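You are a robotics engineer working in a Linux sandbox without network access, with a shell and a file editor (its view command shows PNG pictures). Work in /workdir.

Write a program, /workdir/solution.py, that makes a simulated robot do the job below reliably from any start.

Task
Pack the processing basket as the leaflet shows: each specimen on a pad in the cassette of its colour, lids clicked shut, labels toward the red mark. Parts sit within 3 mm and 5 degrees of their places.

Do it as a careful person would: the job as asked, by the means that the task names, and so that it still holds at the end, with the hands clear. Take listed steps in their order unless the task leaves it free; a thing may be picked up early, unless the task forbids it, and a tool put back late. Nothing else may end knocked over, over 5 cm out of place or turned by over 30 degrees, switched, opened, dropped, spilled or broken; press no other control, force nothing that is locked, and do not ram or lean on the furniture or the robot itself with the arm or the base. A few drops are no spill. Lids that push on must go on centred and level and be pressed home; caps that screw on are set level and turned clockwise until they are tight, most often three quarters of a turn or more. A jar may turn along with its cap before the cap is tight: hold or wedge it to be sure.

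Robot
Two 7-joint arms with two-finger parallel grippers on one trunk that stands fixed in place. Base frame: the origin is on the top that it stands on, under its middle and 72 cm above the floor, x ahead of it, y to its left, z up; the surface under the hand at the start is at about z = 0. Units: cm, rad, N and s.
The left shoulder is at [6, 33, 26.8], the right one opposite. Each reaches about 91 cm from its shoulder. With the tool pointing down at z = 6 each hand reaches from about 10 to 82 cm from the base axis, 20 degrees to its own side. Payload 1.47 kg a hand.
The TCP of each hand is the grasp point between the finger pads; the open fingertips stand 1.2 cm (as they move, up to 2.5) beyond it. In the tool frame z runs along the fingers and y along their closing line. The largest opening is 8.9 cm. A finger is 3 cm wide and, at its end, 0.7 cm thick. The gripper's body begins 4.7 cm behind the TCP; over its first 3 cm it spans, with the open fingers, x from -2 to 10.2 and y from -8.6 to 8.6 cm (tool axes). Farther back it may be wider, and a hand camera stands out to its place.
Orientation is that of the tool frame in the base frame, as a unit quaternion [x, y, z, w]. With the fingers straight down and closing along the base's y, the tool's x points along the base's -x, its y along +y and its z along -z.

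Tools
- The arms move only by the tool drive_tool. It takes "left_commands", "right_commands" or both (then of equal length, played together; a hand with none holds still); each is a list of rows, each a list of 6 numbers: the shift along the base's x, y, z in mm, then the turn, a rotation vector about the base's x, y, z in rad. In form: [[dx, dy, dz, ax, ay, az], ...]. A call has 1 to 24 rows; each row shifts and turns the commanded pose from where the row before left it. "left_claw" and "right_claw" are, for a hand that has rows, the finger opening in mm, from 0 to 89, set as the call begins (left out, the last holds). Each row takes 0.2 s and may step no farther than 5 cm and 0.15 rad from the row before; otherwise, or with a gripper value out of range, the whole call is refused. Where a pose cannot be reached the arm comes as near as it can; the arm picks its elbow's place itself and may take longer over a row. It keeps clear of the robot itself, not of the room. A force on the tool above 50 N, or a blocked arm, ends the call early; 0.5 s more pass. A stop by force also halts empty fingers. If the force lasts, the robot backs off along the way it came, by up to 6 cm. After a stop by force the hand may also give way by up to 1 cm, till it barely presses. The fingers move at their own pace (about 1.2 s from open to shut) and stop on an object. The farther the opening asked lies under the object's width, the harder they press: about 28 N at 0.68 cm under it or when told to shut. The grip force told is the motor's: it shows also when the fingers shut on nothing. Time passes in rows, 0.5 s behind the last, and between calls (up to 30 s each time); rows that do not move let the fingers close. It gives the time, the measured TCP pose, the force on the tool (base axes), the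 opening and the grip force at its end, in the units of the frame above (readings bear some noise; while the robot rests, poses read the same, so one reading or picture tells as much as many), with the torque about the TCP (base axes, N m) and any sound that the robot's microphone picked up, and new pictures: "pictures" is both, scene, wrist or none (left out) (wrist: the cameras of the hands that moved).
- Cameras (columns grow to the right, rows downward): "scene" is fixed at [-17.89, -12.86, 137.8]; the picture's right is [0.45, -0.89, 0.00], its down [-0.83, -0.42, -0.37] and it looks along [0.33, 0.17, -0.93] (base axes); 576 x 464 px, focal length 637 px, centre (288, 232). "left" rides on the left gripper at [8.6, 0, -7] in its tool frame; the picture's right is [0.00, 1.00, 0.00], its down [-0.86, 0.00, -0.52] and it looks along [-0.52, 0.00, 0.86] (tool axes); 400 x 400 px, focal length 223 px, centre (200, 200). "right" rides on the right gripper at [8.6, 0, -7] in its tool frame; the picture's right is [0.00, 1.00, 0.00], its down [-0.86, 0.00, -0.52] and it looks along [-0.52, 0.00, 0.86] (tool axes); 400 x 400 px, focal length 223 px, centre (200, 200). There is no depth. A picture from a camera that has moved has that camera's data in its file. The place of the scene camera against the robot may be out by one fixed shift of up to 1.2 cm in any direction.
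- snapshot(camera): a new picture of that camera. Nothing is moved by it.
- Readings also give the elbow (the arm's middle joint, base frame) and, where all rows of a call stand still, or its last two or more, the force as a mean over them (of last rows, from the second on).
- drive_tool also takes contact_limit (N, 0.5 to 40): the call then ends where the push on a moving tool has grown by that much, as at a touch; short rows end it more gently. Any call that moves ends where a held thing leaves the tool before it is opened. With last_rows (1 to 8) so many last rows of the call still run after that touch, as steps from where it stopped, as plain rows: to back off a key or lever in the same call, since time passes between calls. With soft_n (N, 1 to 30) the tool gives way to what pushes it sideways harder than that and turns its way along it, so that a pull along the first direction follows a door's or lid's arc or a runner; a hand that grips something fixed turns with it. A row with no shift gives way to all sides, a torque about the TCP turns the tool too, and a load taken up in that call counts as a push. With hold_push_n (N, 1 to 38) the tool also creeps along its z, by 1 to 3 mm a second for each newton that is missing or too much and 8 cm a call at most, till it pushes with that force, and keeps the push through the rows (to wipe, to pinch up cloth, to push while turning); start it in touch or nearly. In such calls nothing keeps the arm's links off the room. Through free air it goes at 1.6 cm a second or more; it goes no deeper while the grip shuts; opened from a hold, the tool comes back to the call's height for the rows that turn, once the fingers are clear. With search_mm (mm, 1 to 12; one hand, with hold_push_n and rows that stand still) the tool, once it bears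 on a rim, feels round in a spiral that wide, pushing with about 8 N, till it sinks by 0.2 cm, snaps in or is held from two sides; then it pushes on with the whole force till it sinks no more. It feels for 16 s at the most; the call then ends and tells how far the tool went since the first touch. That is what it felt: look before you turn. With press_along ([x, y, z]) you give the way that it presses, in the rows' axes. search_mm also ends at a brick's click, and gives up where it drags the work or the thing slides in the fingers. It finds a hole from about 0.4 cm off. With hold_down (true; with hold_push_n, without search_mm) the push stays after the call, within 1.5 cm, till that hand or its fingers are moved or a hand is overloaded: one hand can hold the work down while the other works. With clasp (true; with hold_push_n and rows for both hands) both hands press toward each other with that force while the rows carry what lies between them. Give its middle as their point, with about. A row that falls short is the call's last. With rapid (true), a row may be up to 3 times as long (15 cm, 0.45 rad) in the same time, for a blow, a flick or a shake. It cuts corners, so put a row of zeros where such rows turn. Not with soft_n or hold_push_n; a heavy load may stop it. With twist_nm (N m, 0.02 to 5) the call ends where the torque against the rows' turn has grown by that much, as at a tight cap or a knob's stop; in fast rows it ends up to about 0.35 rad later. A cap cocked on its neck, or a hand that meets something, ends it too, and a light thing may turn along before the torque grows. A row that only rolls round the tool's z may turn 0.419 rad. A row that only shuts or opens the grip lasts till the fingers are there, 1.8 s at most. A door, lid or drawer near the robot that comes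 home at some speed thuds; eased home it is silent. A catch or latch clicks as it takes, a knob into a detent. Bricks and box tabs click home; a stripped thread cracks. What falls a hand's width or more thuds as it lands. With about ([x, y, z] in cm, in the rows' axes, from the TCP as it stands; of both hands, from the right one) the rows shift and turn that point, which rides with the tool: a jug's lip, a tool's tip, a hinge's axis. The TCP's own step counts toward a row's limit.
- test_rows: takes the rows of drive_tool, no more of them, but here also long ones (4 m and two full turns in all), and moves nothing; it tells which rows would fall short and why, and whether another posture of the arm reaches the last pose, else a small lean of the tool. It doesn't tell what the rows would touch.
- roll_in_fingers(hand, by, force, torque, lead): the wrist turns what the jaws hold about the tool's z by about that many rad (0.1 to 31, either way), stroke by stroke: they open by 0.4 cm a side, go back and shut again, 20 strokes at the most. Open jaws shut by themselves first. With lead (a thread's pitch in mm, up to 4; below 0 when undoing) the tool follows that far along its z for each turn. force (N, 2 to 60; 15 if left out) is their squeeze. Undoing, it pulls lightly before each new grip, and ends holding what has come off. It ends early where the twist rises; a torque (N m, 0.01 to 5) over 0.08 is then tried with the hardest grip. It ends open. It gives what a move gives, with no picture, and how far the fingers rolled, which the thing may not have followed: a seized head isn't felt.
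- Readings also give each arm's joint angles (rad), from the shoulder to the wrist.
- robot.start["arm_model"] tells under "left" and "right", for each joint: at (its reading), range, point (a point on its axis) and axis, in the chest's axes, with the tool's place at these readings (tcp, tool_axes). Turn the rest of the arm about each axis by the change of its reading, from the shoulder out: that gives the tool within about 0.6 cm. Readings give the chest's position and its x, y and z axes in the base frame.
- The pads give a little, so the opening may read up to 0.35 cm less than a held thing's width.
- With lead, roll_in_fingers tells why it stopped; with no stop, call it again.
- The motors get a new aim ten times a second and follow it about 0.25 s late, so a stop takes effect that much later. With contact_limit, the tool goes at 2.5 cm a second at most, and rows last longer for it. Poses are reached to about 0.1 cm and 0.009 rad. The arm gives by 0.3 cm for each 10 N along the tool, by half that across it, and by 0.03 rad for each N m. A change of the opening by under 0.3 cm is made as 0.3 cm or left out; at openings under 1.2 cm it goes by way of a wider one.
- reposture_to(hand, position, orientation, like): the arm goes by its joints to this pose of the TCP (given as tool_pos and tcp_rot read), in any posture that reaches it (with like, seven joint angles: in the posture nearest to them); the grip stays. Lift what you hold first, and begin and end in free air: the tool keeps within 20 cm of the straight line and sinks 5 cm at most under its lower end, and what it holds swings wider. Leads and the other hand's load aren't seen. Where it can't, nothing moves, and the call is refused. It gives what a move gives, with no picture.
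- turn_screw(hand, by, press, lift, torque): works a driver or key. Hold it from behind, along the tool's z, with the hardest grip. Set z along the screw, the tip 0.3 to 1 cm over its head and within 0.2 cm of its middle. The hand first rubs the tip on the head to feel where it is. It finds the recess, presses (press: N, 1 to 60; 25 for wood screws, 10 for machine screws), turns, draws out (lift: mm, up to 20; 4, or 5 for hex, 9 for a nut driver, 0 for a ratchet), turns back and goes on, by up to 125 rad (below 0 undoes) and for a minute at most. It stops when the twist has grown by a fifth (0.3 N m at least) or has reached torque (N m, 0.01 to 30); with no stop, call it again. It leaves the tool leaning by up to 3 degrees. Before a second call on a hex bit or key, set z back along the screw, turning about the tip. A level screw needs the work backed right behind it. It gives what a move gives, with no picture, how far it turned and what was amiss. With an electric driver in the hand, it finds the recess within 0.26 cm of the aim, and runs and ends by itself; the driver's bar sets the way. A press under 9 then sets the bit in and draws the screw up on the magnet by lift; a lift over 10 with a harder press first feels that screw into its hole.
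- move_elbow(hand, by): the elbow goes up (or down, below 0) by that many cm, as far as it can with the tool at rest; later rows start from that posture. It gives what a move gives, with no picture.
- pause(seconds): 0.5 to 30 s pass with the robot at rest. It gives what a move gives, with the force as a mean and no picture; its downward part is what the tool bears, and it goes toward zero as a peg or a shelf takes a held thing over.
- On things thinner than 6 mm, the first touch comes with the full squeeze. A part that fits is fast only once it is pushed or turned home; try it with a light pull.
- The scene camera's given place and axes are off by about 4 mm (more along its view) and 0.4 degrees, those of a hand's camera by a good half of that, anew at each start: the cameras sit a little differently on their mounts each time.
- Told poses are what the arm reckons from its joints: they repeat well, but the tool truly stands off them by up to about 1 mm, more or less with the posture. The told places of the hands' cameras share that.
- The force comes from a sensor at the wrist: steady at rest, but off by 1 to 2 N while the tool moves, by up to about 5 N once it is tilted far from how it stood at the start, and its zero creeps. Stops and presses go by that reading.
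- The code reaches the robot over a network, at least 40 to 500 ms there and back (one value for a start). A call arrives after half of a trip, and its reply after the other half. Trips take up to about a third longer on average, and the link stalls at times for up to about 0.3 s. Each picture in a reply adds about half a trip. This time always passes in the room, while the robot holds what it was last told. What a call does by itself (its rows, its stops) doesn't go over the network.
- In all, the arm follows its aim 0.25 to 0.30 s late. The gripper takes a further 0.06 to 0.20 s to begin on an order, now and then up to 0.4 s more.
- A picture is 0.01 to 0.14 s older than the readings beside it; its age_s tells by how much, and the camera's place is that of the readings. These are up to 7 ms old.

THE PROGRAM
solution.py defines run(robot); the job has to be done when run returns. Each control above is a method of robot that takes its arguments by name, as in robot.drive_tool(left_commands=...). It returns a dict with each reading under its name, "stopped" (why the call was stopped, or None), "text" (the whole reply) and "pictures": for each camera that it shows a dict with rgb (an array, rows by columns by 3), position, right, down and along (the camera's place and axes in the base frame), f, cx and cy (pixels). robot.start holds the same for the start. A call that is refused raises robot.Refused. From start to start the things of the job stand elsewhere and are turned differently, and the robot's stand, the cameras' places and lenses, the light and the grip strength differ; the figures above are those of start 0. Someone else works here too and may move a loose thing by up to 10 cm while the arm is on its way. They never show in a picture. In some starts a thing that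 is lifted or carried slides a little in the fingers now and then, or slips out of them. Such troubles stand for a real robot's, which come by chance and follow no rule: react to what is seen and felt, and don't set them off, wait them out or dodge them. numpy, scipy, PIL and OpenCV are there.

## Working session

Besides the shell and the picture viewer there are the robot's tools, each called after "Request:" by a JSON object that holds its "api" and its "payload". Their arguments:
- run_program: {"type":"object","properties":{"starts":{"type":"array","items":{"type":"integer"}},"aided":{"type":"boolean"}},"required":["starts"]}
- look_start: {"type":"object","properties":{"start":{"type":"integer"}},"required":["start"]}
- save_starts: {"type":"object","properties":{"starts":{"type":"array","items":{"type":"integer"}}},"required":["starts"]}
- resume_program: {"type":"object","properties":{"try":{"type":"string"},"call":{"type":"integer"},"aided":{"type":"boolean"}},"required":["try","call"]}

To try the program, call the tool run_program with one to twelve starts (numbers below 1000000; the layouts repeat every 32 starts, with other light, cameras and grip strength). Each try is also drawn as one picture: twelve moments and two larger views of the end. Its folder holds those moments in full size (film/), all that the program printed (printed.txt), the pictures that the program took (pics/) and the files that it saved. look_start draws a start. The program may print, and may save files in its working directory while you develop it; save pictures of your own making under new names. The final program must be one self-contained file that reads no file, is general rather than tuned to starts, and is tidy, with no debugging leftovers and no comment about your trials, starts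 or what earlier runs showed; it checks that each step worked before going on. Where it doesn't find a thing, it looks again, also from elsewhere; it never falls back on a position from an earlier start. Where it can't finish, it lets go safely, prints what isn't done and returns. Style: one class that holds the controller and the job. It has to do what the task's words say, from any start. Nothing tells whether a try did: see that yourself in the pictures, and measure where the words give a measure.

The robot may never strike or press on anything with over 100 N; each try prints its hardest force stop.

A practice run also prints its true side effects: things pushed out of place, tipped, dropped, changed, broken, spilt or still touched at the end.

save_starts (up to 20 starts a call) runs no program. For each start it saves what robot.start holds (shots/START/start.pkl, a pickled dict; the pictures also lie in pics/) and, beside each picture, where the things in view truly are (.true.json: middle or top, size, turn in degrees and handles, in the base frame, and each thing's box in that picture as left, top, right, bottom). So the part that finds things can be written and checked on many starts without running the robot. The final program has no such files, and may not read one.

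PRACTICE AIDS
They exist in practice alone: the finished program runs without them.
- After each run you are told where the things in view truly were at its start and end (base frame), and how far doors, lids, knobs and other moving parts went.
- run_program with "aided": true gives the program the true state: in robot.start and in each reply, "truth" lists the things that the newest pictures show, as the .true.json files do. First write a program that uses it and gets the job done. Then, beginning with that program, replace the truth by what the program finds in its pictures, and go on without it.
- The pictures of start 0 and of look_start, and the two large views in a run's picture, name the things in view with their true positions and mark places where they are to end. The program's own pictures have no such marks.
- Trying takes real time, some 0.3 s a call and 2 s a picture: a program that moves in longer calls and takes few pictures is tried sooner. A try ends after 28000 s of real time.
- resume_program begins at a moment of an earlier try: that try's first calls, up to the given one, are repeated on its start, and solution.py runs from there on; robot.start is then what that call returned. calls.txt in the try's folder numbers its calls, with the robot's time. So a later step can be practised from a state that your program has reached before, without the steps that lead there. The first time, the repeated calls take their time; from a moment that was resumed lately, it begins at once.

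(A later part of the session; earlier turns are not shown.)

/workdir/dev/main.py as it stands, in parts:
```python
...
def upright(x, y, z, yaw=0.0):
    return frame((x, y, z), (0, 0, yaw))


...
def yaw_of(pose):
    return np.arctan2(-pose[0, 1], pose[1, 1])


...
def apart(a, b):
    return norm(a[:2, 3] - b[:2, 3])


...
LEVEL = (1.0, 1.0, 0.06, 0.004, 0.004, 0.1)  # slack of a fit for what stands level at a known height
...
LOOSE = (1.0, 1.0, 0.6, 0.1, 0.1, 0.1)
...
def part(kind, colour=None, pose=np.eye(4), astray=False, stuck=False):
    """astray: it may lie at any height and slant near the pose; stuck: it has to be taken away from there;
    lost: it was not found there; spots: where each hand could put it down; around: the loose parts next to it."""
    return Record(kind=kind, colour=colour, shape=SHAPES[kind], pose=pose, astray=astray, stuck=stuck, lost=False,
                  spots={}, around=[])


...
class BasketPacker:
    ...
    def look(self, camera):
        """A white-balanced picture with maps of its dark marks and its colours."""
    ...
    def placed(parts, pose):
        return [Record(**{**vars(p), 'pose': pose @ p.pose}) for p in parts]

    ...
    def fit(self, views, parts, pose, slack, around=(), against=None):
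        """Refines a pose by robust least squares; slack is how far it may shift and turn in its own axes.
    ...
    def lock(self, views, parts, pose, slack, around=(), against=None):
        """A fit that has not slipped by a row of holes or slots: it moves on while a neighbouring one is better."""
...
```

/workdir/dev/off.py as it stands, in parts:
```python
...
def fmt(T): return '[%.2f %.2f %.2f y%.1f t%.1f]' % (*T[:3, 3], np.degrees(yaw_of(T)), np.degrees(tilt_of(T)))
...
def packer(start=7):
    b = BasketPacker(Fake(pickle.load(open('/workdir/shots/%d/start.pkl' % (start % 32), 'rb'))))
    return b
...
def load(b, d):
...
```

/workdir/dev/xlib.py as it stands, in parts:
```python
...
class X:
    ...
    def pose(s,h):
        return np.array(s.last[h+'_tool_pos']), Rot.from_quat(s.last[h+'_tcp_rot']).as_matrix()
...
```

View /tmp/ex.png

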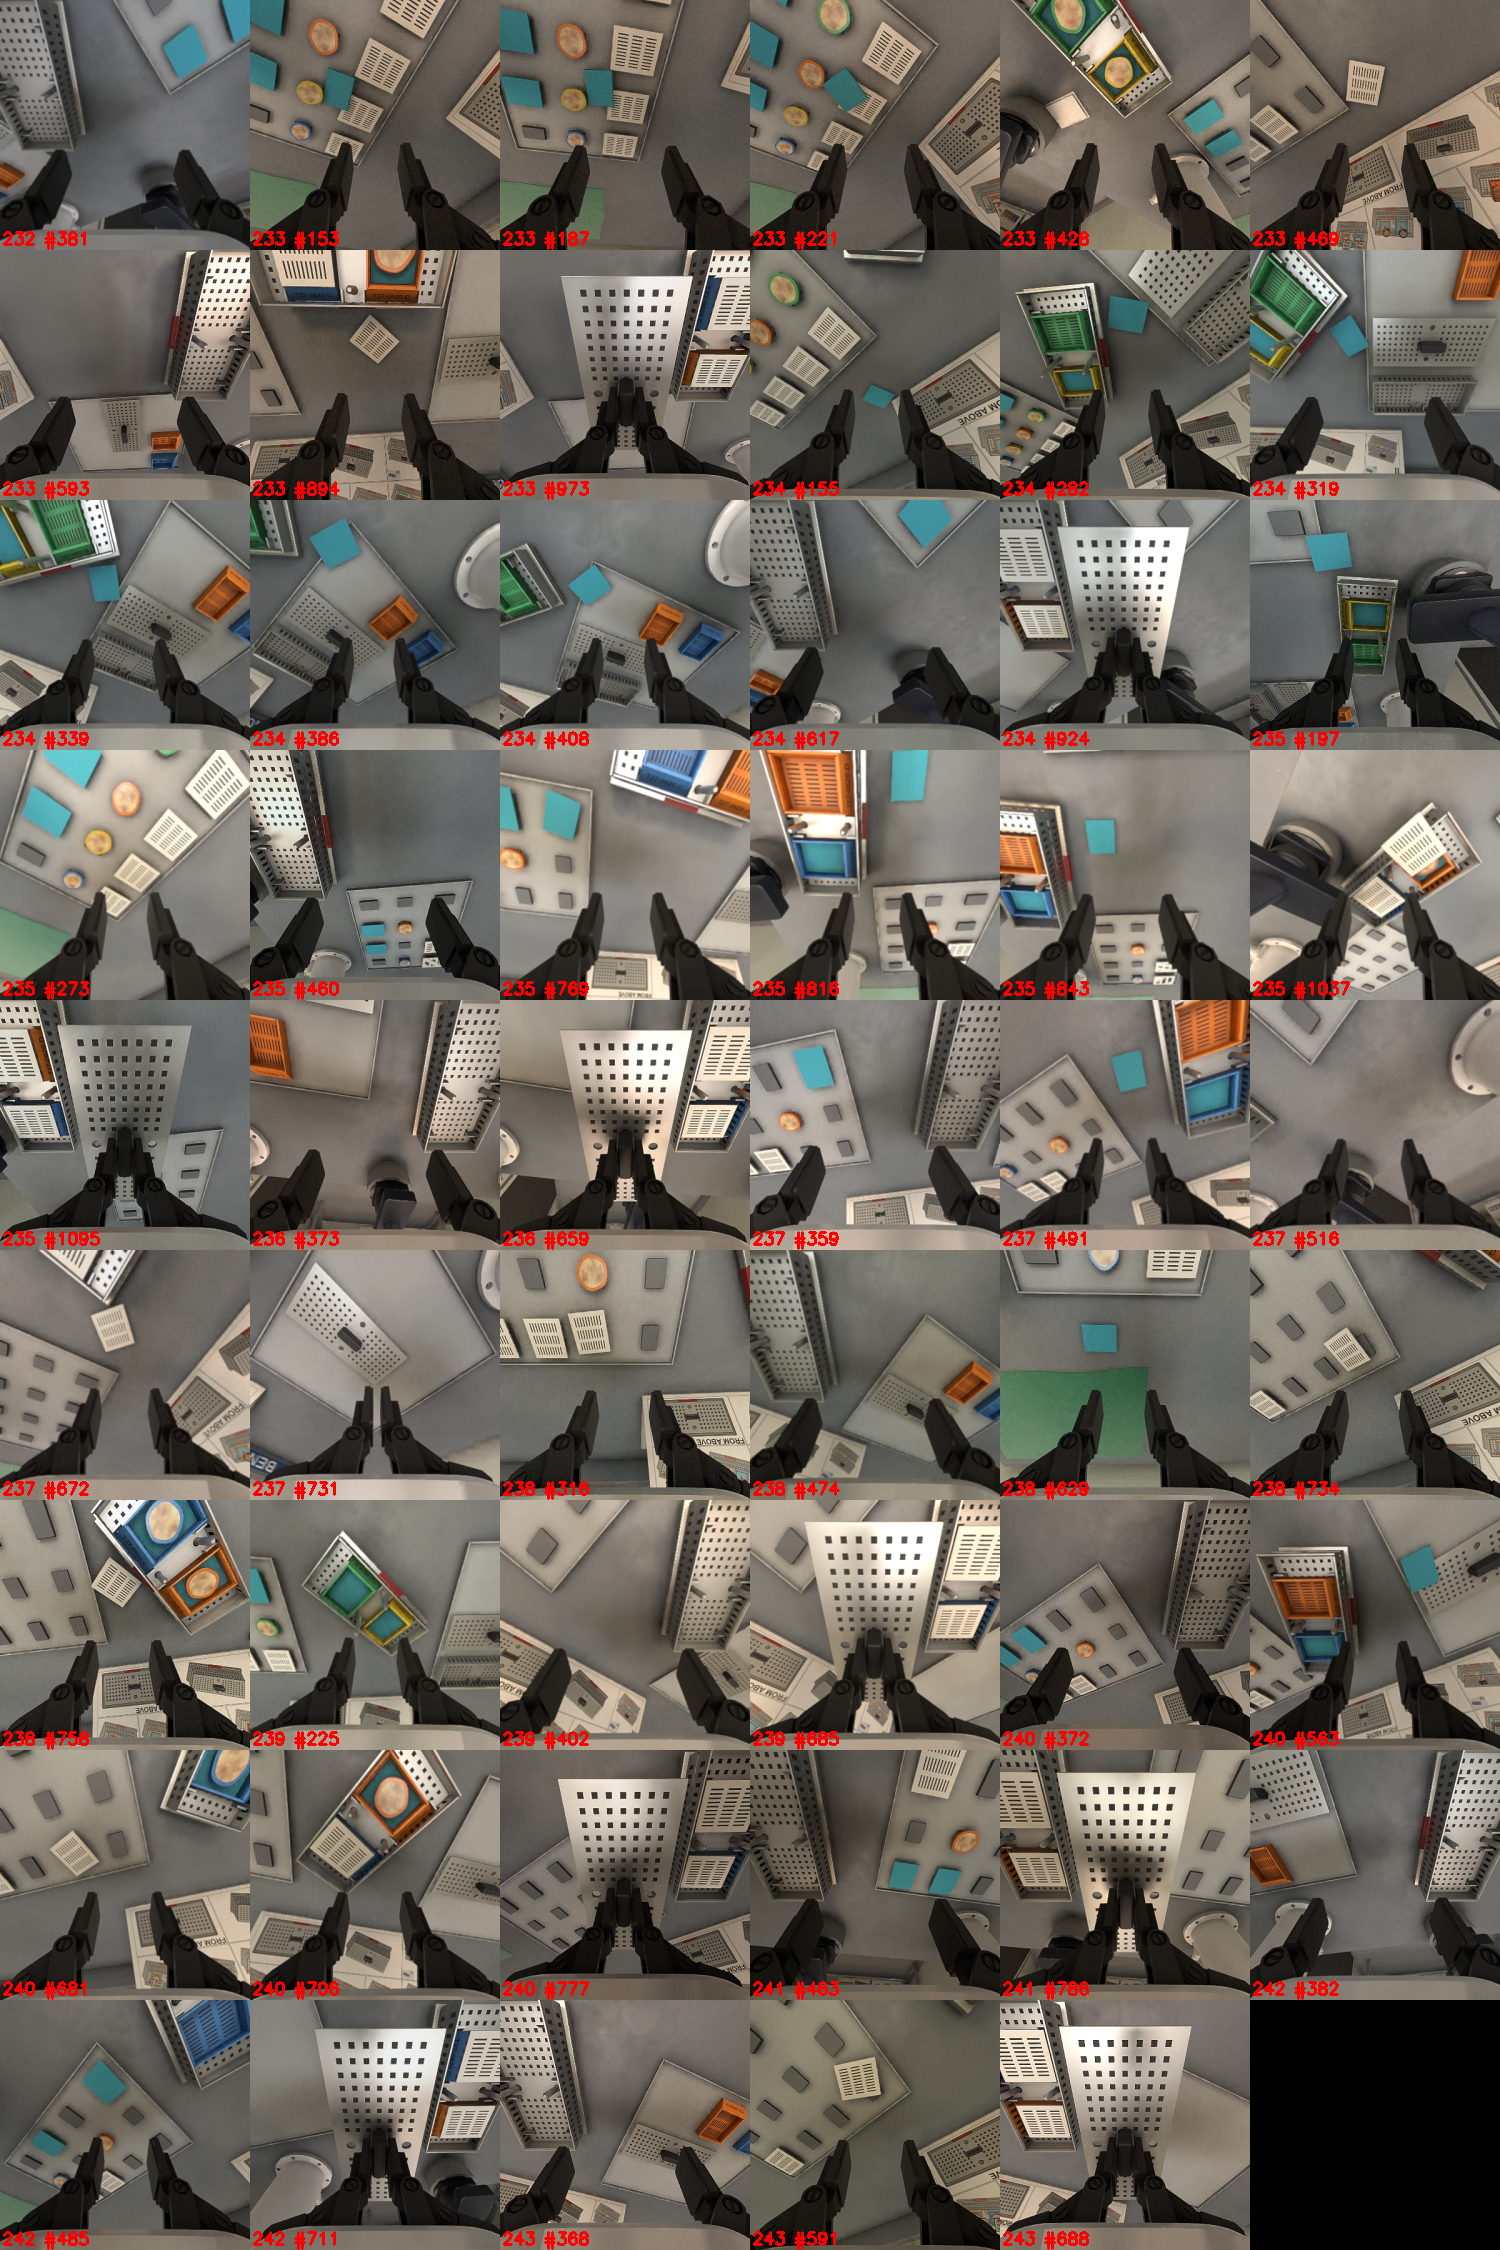

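```bash
cd /workdir/dev; cat > measure2.py <<'E'
from off import *
import json
B={235:(13.4,6.4,81),241:(24.7,3.5,-171),243:(28.9,-5.7,20)}
T=[]
for n,no,kind,upper in ((235,408,'lid',0),(235,971,'specimen',1),(241,369,'specimen',0),(241,420,'lid',0),(241,759,'lid',1),(243,326,'lid',0)):
    x,y,a=B[n]; b=packer(n); P=upright(x,y,0,np.radians(a))
    f='/workdir/runs/051_start%d/pics/%d_right.png'%(n,no); j=json.load(open(f[:-3]+'json'))
    b.robot.pic=dict(j,rgb=cv2.imread(f)[...,::-1]); v=b.look('scene'); v.tool=upright(0,0,500); v.gripper=np.array([(0,1,0,1,0,1)])
    base,z0,fl,cols=(('basket',0,1.8,('yellow','green')),('tier',4.0,4.3,('blue','orange')))[upper]
    cas=[part('cassette',c,upright(xx,0,fl)) for c,xx in zip(cols,(-4.1,4.1))]; lids=[part('lid',None,upright(xx,.65,fl+1.4)) for xx in (-4.1,4.1)]
    Fs=[b.fit([v],[part(base,None,upright(0,0,z0))],P@upright(dx,dy,dz),LOOSE[:3]+LEVEL[3:],b.placed(cas+lids,P@upright(dx,dy,dz))) for dx,dy,dz in product((-.25,0,.25),(-.25,0,.25),(-.4,0,.4))]
    F=max((F for F in Fs if apart(F.pose,P)<.6),key=lambda F:3*F.count-2*F.probes); R=[]; D=[part(base,None,F.pose@upright(0,0,z0))]+b.placed(cas,F.pose)
    for c,xx in zip(cols,(-4.1,4.1)):
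        G=F.pose@upright(xx,.65,fl+(.67 if kind=='specimen' else 1.4)); it=part(kind,c if kind=='specimen' else None)
        g=b.lock([v],[it],G,(.4,.4,.05,.01,.01,.08),b.placed(cas,F.pose) if kind=='specimen' else [], 'teal' if kind=='specimen' else None)
        o=inv(G)@g.pose; R.append('%.1fmm %.1fdeg (%d/%d)'%(norm(o[:2,3])*10,np.degrees(yaw_of(o)),g.count,g.probes))
    print(n,no,kind,'frame',fmt(inv(P)@F.pose),F.count,F.probes,R)
E
python3 measure2.py; cd ..; cmp solution.py dev/main.py && cmp solution.py runs/051_start243/solution.py && echo same
```

```text
235 408 lid frame [-0.18 -0.06 0.65 y0.3 t0.1] 41 41 ['0.8mm -0.2deg (60/60)', '0.4mm 0.4deg (60/60)']
235 971 specimen frame [-0.24 -0.02 0.68 y0.8 t0.1] 36 36 ['0.4mm 0.0deg (26/26)', '1.7mm -0.0deg (26/26)']
241 369 specimen frame [0.16 0.43 0.24 y0.2 t0.1] 41 41 ['0.6mm -0.0deg (26/26)', '0.8mm 0.0deg (24/26)']
241 420 lid frame [0.06 0.40 0.28 y0.2 t0.1] 41 41 ['0.1mm 0.3deg (60/60)', '1.0mm 0.3deg (60/60)']
241 759 lid frame [0.01 0.33 0.31 y0.1 t0.1] 38 38 ['0.1mm 0.3deg (60/60)', '0.3mm 0.0deg (60/60)']
243 326 lid frame [0.06 0.17 0.42 y-0.4 t0.1] 41 41 ['0.2mm 0.2deg (60/60)', '0.8mm -0.1deg (60/60)']
same
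```

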